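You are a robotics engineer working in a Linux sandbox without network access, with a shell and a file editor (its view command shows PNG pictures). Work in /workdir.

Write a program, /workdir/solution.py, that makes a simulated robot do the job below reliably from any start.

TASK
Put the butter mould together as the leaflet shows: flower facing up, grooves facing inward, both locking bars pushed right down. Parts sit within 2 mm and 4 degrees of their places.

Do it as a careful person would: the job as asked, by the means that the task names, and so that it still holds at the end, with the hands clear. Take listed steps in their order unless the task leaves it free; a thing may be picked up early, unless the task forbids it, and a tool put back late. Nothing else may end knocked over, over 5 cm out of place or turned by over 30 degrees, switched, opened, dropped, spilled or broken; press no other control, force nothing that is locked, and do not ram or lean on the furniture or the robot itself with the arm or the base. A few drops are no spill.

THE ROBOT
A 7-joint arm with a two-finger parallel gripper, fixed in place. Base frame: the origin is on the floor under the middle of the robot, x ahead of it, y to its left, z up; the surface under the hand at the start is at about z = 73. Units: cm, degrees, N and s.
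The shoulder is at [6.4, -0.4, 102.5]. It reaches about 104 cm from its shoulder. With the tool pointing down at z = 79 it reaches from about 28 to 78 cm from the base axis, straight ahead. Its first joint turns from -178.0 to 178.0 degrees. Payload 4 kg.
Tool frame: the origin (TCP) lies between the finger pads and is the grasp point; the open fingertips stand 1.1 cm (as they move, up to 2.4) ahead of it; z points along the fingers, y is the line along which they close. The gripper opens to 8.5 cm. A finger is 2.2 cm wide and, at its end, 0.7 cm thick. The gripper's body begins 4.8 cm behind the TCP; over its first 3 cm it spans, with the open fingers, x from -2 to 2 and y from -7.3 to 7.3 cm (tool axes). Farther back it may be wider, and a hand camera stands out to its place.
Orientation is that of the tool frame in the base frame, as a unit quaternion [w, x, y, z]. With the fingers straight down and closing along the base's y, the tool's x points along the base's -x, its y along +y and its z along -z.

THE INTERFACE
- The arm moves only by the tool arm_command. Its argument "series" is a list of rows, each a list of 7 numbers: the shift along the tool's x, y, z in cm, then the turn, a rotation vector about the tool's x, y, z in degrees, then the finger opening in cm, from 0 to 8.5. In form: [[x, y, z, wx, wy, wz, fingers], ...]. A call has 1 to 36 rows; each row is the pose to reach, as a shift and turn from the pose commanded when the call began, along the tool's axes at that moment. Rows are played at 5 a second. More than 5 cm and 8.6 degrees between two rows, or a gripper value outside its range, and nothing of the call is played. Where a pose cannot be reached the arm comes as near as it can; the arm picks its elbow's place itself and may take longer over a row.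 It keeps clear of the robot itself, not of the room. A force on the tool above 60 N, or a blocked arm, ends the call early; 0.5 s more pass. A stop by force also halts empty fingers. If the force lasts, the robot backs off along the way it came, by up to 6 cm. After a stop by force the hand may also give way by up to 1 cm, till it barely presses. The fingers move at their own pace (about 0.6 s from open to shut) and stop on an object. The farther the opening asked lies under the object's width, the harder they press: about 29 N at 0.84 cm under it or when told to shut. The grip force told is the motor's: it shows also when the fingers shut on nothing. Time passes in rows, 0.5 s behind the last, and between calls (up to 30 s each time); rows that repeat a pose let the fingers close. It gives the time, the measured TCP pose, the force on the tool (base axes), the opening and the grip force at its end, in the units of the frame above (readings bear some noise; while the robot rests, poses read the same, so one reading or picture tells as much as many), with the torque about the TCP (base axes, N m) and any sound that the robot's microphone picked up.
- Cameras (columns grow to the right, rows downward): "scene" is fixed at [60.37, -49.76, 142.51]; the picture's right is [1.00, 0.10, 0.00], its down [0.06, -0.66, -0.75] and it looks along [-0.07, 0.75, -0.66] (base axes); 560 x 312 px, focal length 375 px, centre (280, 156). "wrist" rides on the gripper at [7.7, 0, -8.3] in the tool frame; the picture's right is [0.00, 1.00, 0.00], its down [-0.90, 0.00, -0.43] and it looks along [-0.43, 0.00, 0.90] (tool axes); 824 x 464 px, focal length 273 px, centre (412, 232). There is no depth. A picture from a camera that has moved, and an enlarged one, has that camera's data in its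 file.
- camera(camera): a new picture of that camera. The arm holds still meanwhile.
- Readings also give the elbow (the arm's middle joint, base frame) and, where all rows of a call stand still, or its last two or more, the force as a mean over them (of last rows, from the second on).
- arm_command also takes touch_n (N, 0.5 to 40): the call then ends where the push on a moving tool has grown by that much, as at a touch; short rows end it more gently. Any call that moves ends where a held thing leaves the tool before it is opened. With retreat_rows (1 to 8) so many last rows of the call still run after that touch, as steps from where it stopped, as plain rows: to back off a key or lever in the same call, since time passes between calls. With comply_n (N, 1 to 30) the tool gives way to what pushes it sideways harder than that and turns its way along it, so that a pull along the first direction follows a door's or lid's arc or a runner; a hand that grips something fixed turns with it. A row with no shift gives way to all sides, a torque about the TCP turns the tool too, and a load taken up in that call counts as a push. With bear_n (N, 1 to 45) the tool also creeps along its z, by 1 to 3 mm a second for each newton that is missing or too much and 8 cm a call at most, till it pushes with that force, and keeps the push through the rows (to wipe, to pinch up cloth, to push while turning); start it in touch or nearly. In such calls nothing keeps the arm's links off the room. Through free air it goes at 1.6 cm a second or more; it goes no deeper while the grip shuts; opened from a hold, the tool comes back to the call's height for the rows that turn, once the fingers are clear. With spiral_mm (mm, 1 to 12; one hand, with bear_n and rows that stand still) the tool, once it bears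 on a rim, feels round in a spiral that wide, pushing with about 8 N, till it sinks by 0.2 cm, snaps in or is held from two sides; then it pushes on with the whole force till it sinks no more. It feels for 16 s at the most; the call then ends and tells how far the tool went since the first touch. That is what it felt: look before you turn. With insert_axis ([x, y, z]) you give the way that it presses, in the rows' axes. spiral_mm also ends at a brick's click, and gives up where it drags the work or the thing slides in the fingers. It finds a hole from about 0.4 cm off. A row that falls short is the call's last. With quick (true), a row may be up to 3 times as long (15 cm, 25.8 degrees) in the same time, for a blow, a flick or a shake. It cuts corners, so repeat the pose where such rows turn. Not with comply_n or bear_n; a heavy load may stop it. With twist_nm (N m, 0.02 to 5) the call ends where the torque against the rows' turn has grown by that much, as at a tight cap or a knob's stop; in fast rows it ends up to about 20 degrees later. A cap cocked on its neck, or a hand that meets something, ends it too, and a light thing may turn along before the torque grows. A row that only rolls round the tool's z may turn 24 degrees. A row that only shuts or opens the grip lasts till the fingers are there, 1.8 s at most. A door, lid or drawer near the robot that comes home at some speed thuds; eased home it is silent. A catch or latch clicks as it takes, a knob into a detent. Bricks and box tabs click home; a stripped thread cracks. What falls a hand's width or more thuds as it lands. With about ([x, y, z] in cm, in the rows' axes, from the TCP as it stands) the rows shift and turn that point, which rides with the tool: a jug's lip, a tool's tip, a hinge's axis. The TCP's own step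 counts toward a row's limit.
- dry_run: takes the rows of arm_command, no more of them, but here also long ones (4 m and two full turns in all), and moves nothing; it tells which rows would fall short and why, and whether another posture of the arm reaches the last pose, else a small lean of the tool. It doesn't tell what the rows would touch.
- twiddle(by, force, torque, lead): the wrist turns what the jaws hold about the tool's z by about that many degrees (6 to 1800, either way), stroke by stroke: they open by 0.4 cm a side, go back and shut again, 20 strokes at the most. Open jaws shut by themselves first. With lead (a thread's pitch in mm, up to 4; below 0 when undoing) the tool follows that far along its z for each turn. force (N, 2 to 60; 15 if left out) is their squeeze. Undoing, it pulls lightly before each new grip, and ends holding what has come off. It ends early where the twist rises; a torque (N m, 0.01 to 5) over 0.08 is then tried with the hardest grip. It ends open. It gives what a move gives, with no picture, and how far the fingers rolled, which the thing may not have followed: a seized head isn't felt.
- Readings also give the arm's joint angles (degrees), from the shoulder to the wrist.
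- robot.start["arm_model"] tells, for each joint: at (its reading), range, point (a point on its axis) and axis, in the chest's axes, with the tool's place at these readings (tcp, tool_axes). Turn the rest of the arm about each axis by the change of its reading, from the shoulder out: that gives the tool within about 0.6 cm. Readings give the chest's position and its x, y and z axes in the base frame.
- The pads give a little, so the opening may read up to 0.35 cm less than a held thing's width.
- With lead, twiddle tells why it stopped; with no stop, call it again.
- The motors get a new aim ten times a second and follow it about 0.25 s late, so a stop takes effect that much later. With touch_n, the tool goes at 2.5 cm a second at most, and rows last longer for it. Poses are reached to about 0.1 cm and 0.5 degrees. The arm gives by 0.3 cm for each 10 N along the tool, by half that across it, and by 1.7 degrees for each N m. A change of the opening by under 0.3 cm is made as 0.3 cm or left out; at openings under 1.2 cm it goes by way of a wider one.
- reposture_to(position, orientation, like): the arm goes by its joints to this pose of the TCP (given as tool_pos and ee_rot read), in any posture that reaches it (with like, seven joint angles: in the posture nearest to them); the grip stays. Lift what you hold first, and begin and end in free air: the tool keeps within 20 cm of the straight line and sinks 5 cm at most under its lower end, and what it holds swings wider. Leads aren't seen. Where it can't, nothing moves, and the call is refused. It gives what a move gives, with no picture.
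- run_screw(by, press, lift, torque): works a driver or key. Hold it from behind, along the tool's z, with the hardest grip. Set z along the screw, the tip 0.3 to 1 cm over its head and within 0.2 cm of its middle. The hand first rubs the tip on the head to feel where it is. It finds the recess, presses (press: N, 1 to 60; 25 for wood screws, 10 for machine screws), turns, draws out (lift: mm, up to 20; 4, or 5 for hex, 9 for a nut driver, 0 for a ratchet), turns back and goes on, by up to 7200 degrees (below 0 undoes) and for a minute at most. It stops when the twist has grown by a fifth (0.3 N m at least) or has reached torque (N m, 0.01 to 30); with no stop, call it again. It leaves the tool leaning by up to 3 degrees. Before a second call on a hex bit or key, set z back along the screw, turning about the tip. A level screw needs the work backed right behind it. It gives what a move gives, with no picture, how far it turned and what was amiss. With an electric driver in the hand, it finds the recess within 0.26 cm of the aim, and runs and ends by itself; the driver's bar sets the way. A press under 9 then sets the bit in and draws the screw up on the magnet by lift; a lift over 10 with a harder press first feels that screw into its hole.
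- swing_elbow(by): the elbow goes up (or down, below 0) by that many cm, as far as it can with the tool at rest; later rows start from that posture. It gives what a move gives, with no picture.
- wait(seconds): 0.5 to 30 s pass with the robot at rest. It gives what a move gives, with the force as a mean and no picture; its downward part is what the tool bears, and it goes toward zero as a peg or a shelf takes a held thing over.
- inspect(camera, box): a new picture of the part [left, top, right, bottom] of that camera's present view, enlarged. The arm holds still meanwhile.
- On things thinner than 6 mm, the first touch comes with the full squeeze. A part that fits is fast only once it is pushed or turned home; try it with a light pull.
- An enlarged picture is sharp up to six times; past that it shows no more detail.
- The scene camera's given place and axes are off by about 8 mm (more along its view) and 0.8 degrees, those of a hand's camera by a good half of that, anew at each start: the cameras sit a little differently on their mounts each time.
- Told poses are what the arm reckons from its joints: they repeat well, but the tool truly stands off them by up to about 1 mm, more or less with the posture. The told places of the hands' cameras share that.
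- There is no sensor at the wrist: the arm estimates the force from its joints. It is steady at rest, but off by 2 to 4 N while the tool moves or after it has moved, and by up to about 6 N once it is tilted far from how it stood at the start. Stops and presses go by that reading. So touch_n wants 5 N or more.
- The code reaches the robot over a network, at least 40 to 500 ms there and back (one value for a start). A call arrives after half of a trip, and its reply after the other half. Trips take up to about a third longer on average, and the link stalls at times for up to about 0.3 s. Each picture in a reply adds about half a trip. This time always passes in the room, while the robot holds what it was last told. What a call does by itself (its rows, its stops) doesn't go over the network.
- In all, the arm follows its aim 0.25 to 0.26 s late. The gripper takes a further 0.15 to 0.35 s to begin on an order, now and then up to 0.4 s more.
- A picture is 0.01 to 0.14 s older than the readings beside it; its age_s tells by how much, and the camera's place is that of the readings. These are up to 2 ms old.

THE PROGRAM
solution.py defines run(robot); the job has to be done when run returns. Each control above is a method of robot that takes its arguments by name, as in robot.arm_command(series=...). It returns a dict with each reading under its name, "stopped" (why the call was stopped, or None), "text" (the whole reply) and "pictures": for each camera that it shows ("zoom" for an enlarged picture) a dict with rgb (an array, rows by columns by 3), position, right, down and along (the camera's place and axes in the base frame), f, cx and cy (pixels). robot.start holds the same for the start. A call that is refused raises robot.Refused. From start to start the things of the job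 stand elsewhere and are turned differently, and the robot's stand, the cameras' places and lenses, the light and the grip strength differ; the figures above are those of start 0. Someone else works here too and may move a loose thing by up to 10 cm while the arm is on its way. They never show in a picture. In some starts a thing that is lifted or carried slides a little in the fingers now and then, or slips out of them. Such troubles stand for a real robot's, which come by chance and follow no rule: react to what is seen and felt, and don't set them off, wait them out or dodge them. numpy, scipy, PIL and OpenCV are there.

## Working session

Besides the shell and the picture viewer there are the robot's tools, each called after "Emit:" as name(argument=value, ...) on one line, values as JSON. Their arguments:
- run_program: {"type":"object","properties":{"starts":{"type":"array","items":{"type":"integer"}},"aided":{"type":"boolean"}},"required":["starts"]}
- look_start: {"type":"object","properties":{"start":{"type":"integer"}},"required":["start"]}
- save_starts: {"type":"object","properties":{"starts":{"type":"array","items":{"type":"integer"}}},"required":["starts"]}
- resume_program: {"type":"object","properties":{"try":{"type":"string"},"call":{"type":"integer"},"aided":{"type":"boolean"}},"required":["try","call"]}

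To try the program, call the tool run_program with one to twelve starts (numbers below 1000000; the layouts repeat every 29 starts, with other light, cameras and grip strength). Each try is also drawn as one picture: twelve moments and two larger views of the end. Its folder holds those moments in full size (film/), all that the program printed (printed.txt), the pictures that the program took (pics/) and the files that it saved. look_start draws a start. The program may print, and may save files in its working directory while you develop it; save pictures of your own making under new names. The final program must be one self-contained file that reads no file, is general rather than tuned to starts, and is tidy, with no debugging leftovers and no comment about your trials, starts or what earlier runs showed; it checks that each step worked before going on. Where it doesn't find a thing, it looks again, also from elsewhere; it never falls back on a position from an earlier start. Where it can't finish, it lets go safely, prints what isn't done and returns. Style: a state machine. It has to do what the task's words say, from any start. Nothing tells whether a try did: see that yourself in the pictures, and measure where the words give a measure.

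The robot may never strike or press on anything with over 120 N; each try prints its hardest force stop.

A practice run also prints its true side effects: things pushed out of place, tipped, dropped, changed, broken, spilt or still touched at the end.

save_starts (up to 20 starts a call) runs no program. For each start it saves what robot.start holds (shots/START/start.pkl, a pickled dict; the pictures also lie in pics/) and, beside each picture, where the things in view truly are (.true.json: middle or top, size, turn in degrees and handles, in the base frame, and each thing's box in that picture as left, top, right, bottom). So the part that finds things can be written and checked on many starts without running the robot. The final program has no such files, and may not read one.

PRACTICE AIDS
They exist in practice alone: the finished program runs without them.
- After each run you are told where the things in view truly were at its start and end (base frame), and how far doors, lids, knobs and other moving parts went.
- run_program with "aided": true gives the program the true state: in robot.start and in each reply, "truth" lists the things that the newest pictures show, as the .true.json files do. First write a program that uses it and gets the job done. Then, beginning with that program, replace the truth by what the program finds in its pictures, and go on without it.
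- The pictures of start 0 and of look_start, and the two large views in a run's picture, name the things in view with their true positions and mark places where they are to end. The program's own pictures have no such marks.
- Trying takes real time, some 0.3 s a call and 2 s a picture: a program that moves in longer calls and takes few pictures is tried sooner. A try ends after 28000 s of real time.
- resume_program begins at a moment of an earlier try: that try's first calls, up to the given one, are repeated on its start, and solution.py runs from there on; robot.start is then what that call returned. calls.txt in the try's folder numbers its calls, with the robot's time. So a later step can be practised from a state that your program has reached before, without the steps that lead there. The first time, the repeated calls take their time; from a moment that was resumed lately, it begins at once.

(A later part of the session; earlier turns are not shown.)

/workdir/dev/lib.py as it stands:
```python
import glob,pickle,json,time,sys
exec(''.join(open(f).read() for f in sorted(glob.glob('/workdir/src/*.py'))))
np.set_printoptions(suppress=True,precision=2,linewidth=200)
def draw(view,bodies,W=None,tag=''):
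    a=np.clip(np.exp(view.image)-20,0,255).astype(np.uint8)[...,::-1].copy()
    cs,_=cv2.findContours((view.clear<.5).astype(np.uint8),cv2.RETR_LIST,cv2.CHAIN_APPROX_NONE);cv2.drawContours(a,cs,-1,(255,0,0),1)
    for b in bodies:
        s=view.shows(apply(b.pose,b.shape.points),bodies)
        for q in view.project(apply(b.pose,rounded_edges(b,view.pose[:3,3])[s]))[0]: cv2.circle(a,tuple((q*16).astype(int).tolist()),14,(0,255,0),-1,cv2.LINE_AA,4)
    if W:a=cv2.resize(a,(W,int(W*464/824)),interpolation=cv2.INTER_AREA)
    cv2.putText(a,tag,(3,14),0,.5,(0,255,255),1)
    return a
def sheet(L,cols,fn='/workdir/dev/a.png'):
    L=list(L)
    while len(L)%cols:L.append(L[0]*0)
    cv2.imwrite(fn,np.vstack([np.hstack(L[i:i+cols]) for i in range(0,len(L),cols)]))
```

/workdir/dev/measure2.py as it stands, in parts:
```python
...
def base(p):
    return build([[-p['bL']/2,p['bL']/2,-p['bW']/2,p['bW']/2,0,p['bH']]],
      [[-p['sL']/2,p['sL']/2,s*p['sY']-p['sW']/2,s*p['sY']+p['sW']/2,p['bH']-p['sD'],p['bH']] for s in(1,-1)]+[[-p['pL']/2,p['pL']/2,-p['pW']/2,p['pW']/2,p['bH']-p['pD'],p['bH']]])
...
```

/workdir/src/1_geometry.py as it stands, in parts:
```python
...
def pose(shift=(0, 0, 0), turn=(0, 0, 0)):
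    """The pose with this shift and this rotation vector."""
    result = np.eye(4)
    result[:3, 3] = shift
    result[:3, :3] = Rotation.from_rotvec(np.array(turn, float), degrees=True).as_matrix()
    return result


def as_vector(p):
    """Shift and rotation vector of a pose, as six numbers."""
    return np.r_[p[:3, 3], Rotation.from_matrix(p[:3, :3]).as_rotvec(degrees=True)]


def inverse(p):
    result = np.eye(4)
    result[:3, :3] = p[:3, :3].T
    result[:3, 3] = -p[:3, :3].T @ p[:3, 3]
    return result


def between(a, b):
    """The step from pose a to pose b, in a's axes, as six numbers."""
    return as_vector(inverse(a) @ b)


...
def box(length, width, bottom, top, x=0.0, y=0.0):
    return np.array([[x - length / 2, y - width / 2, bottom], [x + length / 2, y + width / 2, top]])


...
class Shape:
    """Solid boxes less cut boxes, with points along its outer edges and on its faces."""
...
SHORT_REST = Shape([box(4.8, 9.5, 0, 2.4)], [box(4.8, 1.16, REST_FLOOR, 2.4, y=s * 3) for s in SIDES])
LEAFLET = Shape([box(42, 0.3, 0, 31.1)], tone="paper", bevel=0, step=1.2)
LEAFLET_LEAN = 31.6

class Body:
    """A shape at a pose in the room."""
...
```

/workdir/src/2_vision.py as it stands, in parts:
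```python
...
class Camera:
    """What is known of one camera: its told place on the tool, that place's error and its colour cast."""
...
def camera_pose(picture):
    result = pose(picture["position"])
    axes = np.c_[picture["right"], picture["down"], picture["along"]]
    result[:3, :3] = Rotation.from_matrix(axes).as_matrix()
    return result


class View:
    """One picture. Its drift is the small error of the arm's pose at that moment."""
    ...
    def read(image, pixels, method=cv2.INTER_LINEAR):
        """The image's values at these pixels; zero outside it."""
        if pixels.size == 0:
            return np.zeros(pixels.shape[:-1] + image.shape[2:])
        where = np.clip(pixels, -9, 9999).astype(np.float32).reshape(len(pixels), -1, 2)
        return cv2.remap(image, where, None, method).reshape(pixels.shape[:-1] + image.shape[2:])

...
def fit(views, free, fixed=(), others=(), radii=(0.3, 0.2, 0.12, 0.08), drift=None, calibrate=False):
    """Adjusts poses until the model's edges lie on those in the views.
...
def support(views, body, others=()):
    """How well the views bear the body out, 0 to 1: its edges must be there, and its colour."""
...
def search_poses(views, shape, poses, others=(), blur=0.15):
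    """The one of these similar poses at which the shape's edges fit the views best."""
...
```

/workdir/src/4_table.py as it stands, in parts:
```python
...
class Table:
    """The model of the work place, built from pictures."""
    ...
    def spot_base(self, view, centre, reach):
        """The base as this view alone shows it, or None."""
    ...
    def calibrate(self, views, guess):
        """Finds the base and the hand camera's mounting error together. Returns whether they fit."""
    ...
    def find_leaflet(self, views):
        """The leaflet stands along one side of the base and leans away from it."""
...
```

View /workdir/dev/a.png

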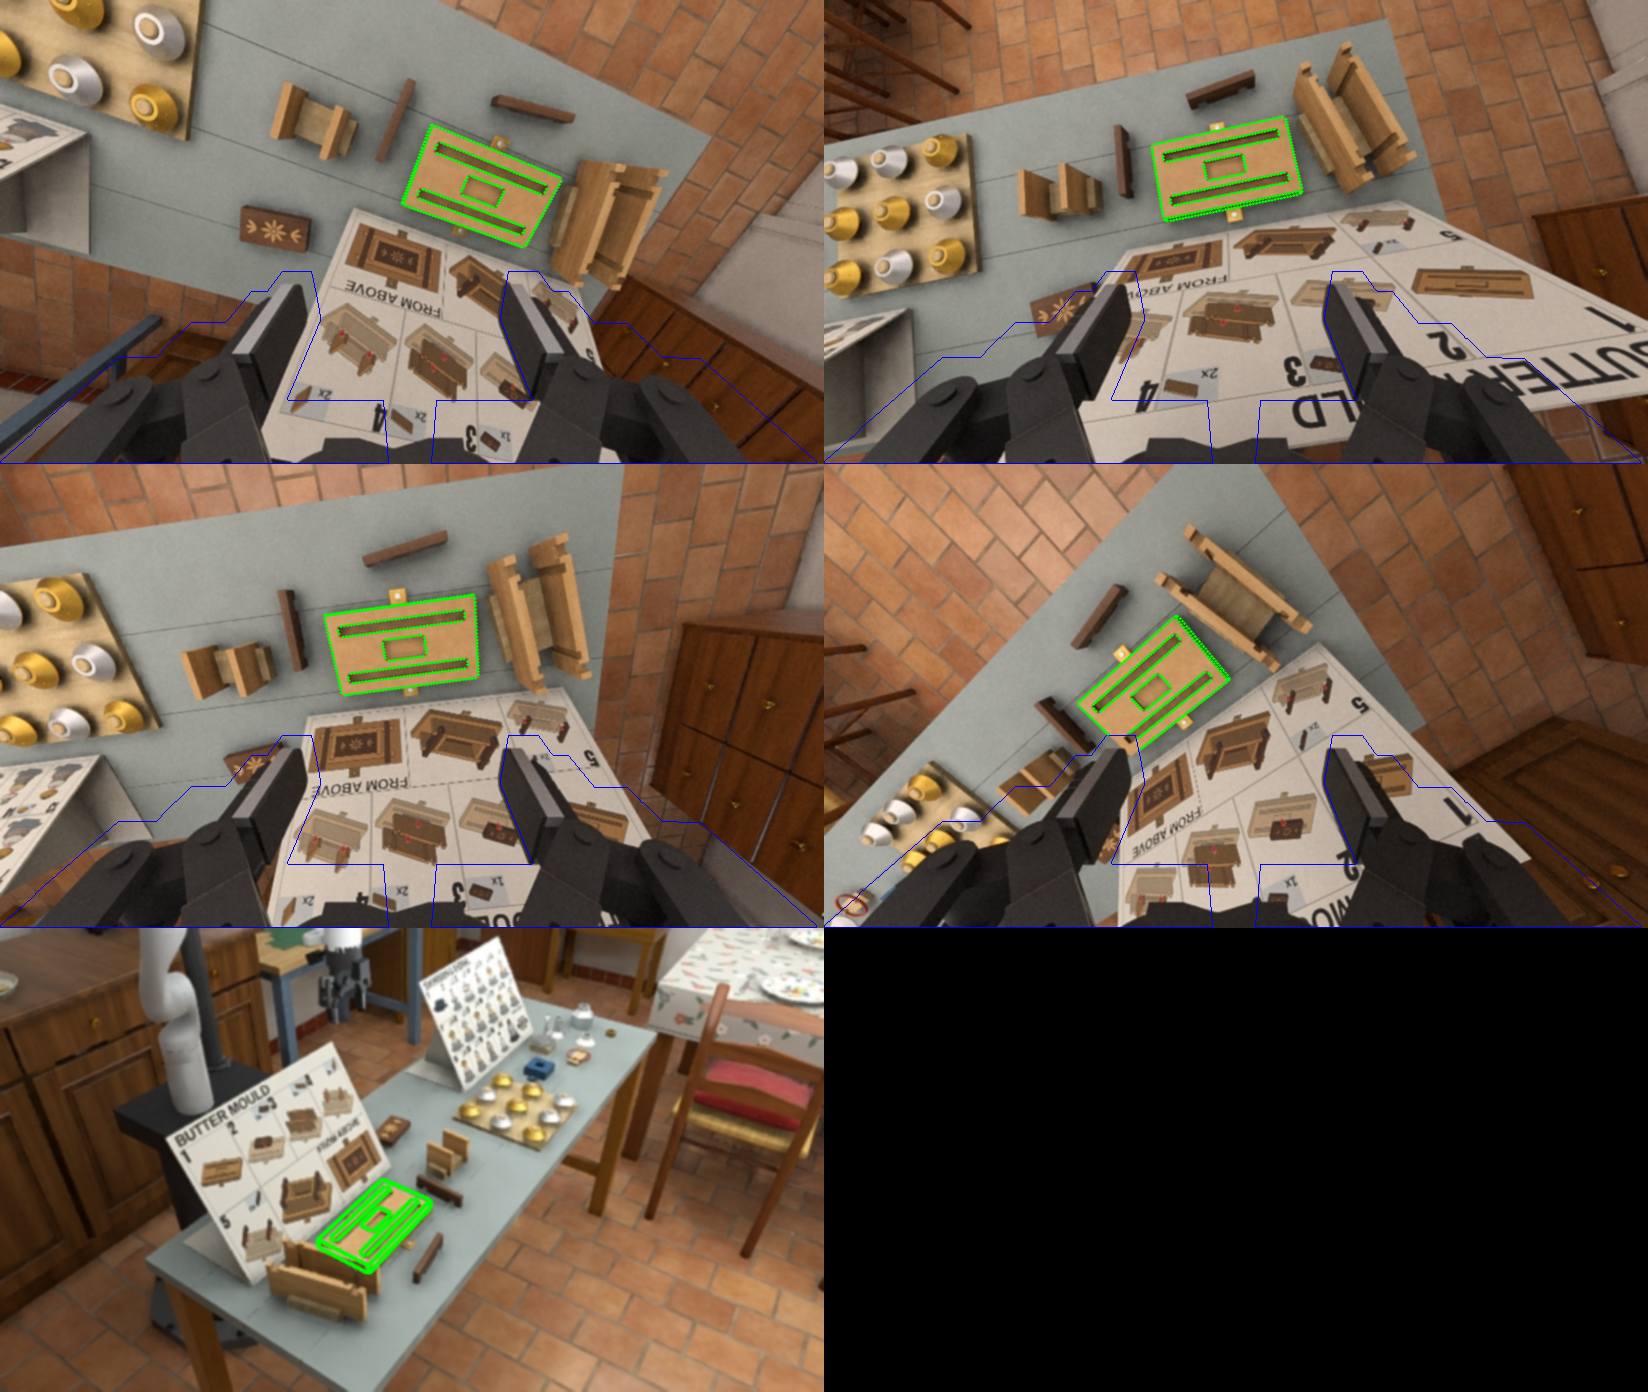

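```bash
cd /workdir; python - <<'E'
import re
s=open('src/1_geometry.py').read()
s=s.replace('LEAFLET = Shape([box(42, 0.3, 0, 31.1)], tone="paper", bevel=0, step=1.2)\nLEAFLET_LEAN = 31.6','LEAFLET = Shape([box(42, 0.3, 0.5, 30.5)], tone="paper", bevel=0, step=1.2)\nLEAFLET_LEAN = 30')
open('src/1_geometry.py','w').write(s)
E
cd dev; cat > t_leaf.py <<'E'
from lib import *
out=[]
for r in sys.argv[1:]:
    d=pickle.load(open(r+'/log.pkl','rb'));t=time.time()
    cam=Camera(inverse(d['log'][0]['tool'])@camera_pose(d['log'][0]['pic']))
    V=[View(l['pic'],cam,l['gap']) for l in d['log']];W=[v for v,l in zip(V,d['log']) if not l['zoom']]
    T=Table();ok=T.calibrate(V,d['base'])
    S=View(d['start']['pictures']['scene'],Camera())
    fit([S],{},[T.base],radii=(1.5,1,.6,.4,.3,.2),drift=[.6]*3+[.6]*3)
    ok=T.find_leaflet(W+[S]);L=T.leaflet
    print(r,as_vector(S.drift),'leaflet',ok,round(support(W+[S],L,[T.base]),2),between(T.base.pose,L.pose)[:3],np.degrees(np.arccos(L.pose[2,2])).round(1),round(time.time()-t,1))
    out+=[cv2.resize(draw(S,T.bodies),(412,232)),draw(W[2],T.bodies,412)]
sheet(out,4)
E
python t_leaf.py ../runs/009_start20 ../runs/010_start*
```

```text
../runs/009_start20 [-0.6  -0.08 -0.1   0.3  -0.01 -0.57] leaflet False 0.27 [ 3.59 -9.46  0.19] 30.3 4.1
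../runs/010_start0 [-0.15  0.05  1.19 -0.77  0.12  0.74] leaflet True 0.79 [10.57  8.76  0.05] 29.9 4.0
../runs/010_start10 [ 0.17 -0.16  0.49 -0.    0.02 -0.46] leaflet True 0.72 [10.09  9.33 -0.13] 31.6 4.1
../runs/010_start14 [-0.03 -0.17  0.52 -0.28 -0.62 -0.18] leaflet True 0.7 [3.8  9.93 0.  ] 29.7 4.3
../runs/010_start27 [-0.18 -0.06  0.71  0.05 -0.16  0.03] leaflet True 0.91 [-2.31 11.85  0.02] 29.8 4.3
../runs/010_start28 [ 0.53  0.25 -0.66  0.06  0.37 -0.35] leaflet True 0.88 [ 6.12 10.35  0.02] 29.5 4.7
../runs/010_start3 [-0.18 -0.24 -0.47  0.52 -0.52 -0.53] leaflet True 0.9 [1.72 9.77 0.05] 29.7 4.4
../runs/010_start9 [ 0.01  0.11  0.28 -0.28  0.54  0.27] leaflet True 0.59 [ 8.45 10.16  0.05] 29.8 4.4
```

View /workdir/dev/a.png

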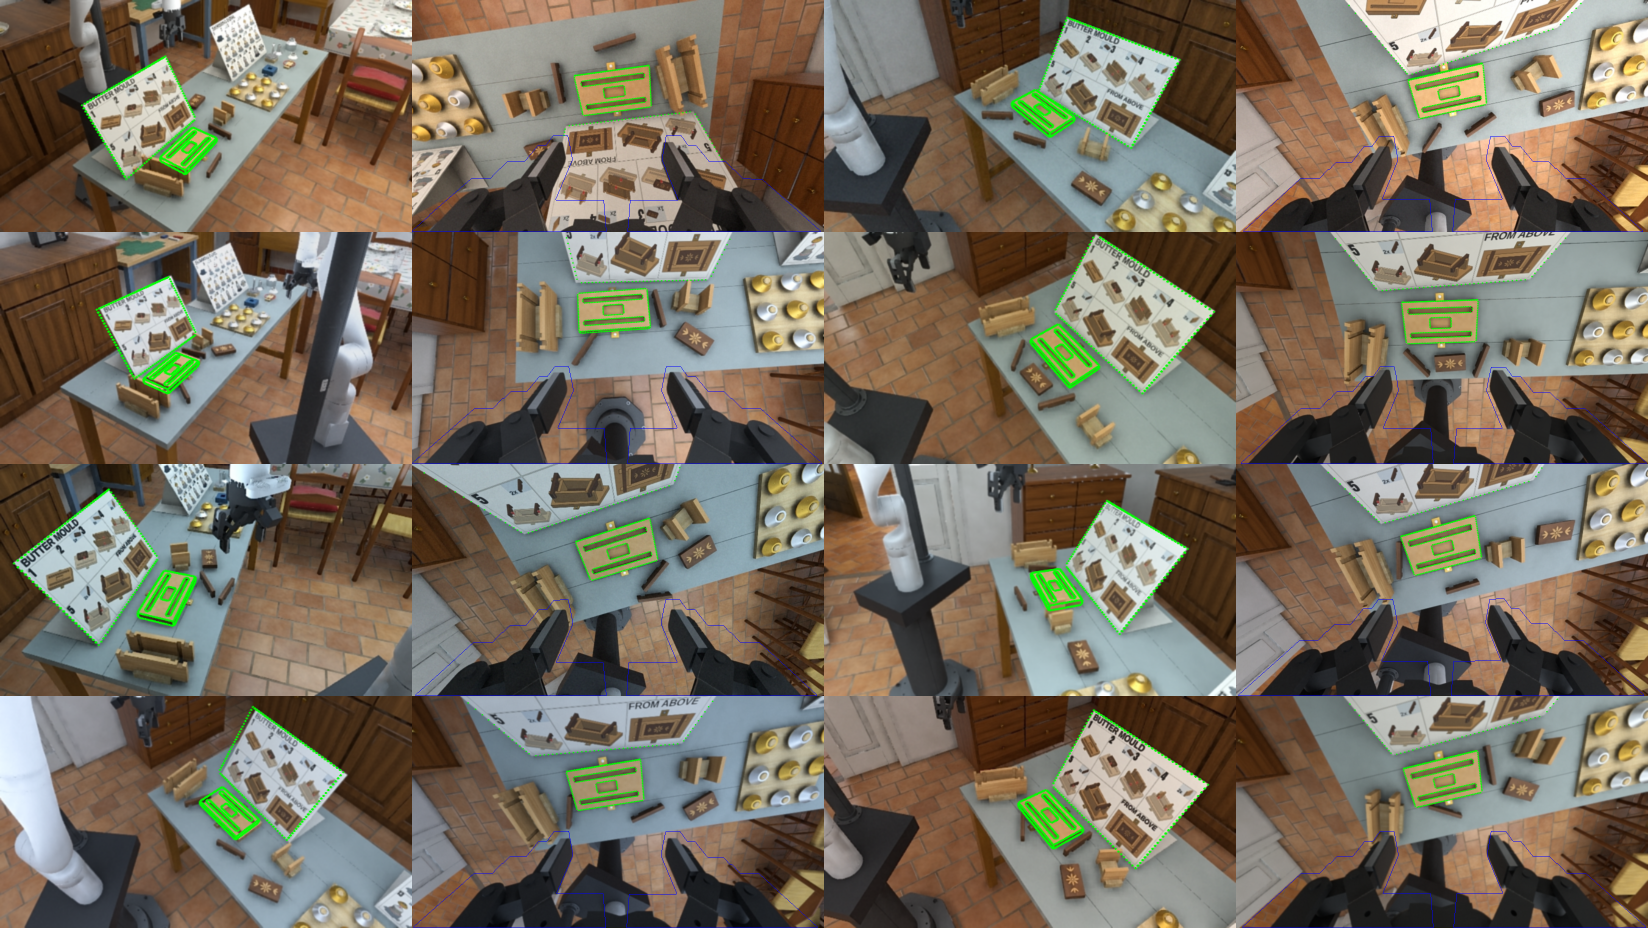

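```bash
cd /workdir/dev; cat > t_leaf2.py <<'E'
from lib import *
View.tone0=View.tone
def tone(self,c,name): return np.ones(c.shape[:-1]) if name=='paper' else self.tone0(c,name)
View.tone=tone
import builtins
def opts(T,views):
    lean, options = pose(turn=(-LEAFLET_LEAN, 0, 0)), []
    for side in (0, 180):
        frame = T.base.pose @ pose(turn=(0, 0, side))
        steps = itertools.product(np.arange(-18, 19, 1.5), np.arange(5, 17), np.arange(-15, 16, 3))
        where = search_poses(views, LEAFLET, [frame @ pose((x, y, 0), (0, 0, yaw)) @ lean for x, y, yaw in steps],[T.base], blur=0.7)
        steps = itertools.product(np.arange(-1.5, 1.6, 0.5), np.arange(-1.5, 1.6, 0.5), range(-3, 4))
        where = search_poses(views, LEAFLET, [where @ inverse(lean) @ pose((x, y, 0), (0, 0, yaw)) @ lean for x, y, yaw in steps], [T.base], blur=0.3)
        body = Body(LEAFLET, where, "leaflet")
        fit(views, {body: [1, 1, 0.3, 1, 0.5, 2]}, others=[T.base], radii=(0.5, 0.3, 0.2))
        options.append((round(support(views, body, [T.base]),2),[round(support([v], body, [T.base]),2) for v in views], between(frame,body.pose@inverse(lean)).round(1).tolist()))
    return sorted(options,reverse=True)
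for r in sys.argv[1:]:
    d=pickle.load(open(r+'/log.pkl','rb'));t=time.time()
    cam=Camera(inverse(d['log'][0]['tool'])@camera_pose(d['log'][0]['pic']))
    V=[View(l['pic'],cam,l['gap']) for l in d['log']];W=[v for v,l in zip(V,d['log']) if not l['zoom']]
    T=Table();ok=T.calibrate(V,d['base'])
    S=View(d['start']['pictures']['scene'],Camera())
    fit([S],{},[T.base],radii=(1.5,1,.6,.4,.3,.2),drift=[.6]*3+[.6]*3)
    print(r,*opts(T,W+[S]),sep='\n  ')
for i in range(29):
    st=pickle.load(open(f'../shots/{i}/start.pkl','rb'))
    S=View(st['pictures']['scene'],Camera());T=Table()
    o,a=S.pose[:3,3],S.pose[:3,2];c=o+a*(73-o[2])/a[2]
    T.base=T.spot_base(S,c,45)
    o=opts(T,[S]);print(i,o[0][0],o[0][2],o[1][0])
E
python t_leaf2.py ../runs/009_start20 ../runs/010_start{0,9,10}
```

```text
../runs/009_start20
  (0.97, [1.0, 0.93, 0.99, 1.0, 0.93], [-3.6, 9.5, 0.2, -0.2, -0.0, -0.9])
  (0.18, [0.21, 0.18, 0.12, 0.18, 0.21], [-10.6, 15.8, -0.0, -1.1, 0.2, -1.0])
../runs/010_start0
  (1.0, [1.0, 1.0, 1.0, 1.0, 0.98], [10.6, 8.8, 0.0, 0.0, -0.0, 4.6])
  (0.77, [0.92, 0.75, 0.77, 0.68, 0.77], [-15.2, 7.0, -0.4, 0.6, 0.5, 0.1])
../runs/010_start9
  (1.0, [1.0, 1.0, 1.0, 1.0, 0.99], [8.5, 10.2, 0.0, 0.1, -0.0, 0.7])
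  (0.42, [0.47, 0.34, 0.34, 0.0, 0.63], [4.9, 5.5, -0.0, 0.0, 0.5, -1.7])
../runs/010_start10
  (0.87, [0.9, 0.93, 0.84, 0.96, 0.71], [10.1, 9.3, -0.1, -1.7, 0.3, -2.7])
  (0.54, [0.43, 0.46, 0.54, 0.7, 0.66], [-12.2, 6.3, 0.0, -0.4, 0.5, -2.0])
0 0.99 [10.7, 8.5, 0.3, -0.1, -0.7, 3.8] 0.25
1 0.98 [-1.3, 11.0, -0.1, 0.2, -0.4, -1.7] 0.34
2 1.0 [-3.5, 9.2, 0.1, -0.3, -0.8, 6.1] 0.4
3 1.0 [2.0, 9.7, 0.1, 0.5, 0.1, -4.3] 0.0
4 1.0 [-4.2, 12.6, -0.1, 0.0, -0.1, 0.4] 0.43
5 1.0 [-6.6, 10.3, 0.2, -0.2, 0.9, -3.1] 0.44
6 1.0 [-4.9, 11.4, 0.1, -0.1, -0.6, -3.6] 0.42
7 1.0 [1.9, 12.2, 0.1, -0.1, -0.3, 0.5] 0.36
8 0.98 [1.4, 10.0, -0.1, 0.2, -0.3, 3.8] 0.55
9 1.0 [8.5, 10.1, 0.2, -0.4, -0.6, 0.4] 0.65
10 1.0 [9.3, 9.3, -0.1, 0.2, 0.1, -2.6] 0.4
11 0.98 [9.4, 8.0, 0.2, -0.1, 0.4, -8.2] 0.57
12 0.99 [-7.7, 9.8, 0.0, -0.3, 0.5, -4.0] 0.56
13 0.98 [3.6, 8.6, 0.1, 0.1, -0.4, 9.8] 0.5
14 1.0 [4.1, 9.8, 0.1, 0.0, -0.1, 2.3] 0.7
15 1.0 [5.1, 10.8, -0.0, -0.3, 0.2, -2.3] 0.41
16 1.0 [-1.2, 9.5, 0.1, -0.2, -0.4, -0.5] 0.56
17 1.0 [2.2, 11.5, 0.1, -0.3, 1.0, -0.1] 0.0
18 1.0 [3.7, 10.4, -0.0, 0.1, -0.3, 0.3] 0.53
19 1.0 [-4.0, 11.1, 0.2, -0.3, -0.8, 2.0] 0.79
20 0.97 [-3.4, 9.4, -0.0, -0.3, 0.2, -0.9] 0.25
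21 1.0 [-5.3, 10.0, 0.0, -0.3, 0.4, -2.7] 0.37
22 0.99 [8.9, 11.2, 0.0, -0.5, 0.6, -0.7] 0.0
23 0.99 [3.6, 12.4, -0.0, 0.1, -0.3, -0.8] 0.34
24 0.98 [2.2, 11.8, 0.0, -0.1, 0.4, -1.8] 0.78
25 0.99 [-1.4, 12.1, 0.3, -0.0, -0.2, -0.5] 0.56
26 0.96 [0.1, 10.0, 0.7, -0.5, -0.4, -2.1] 0.35
27 0.99 [-2.1, 11.8, 0.1, -0.4, 0.6, 0.6] 0.0
28 0.98 [5.8, 10.3, 0.0, 0.5, -0.4, -0.1] 0.3
```

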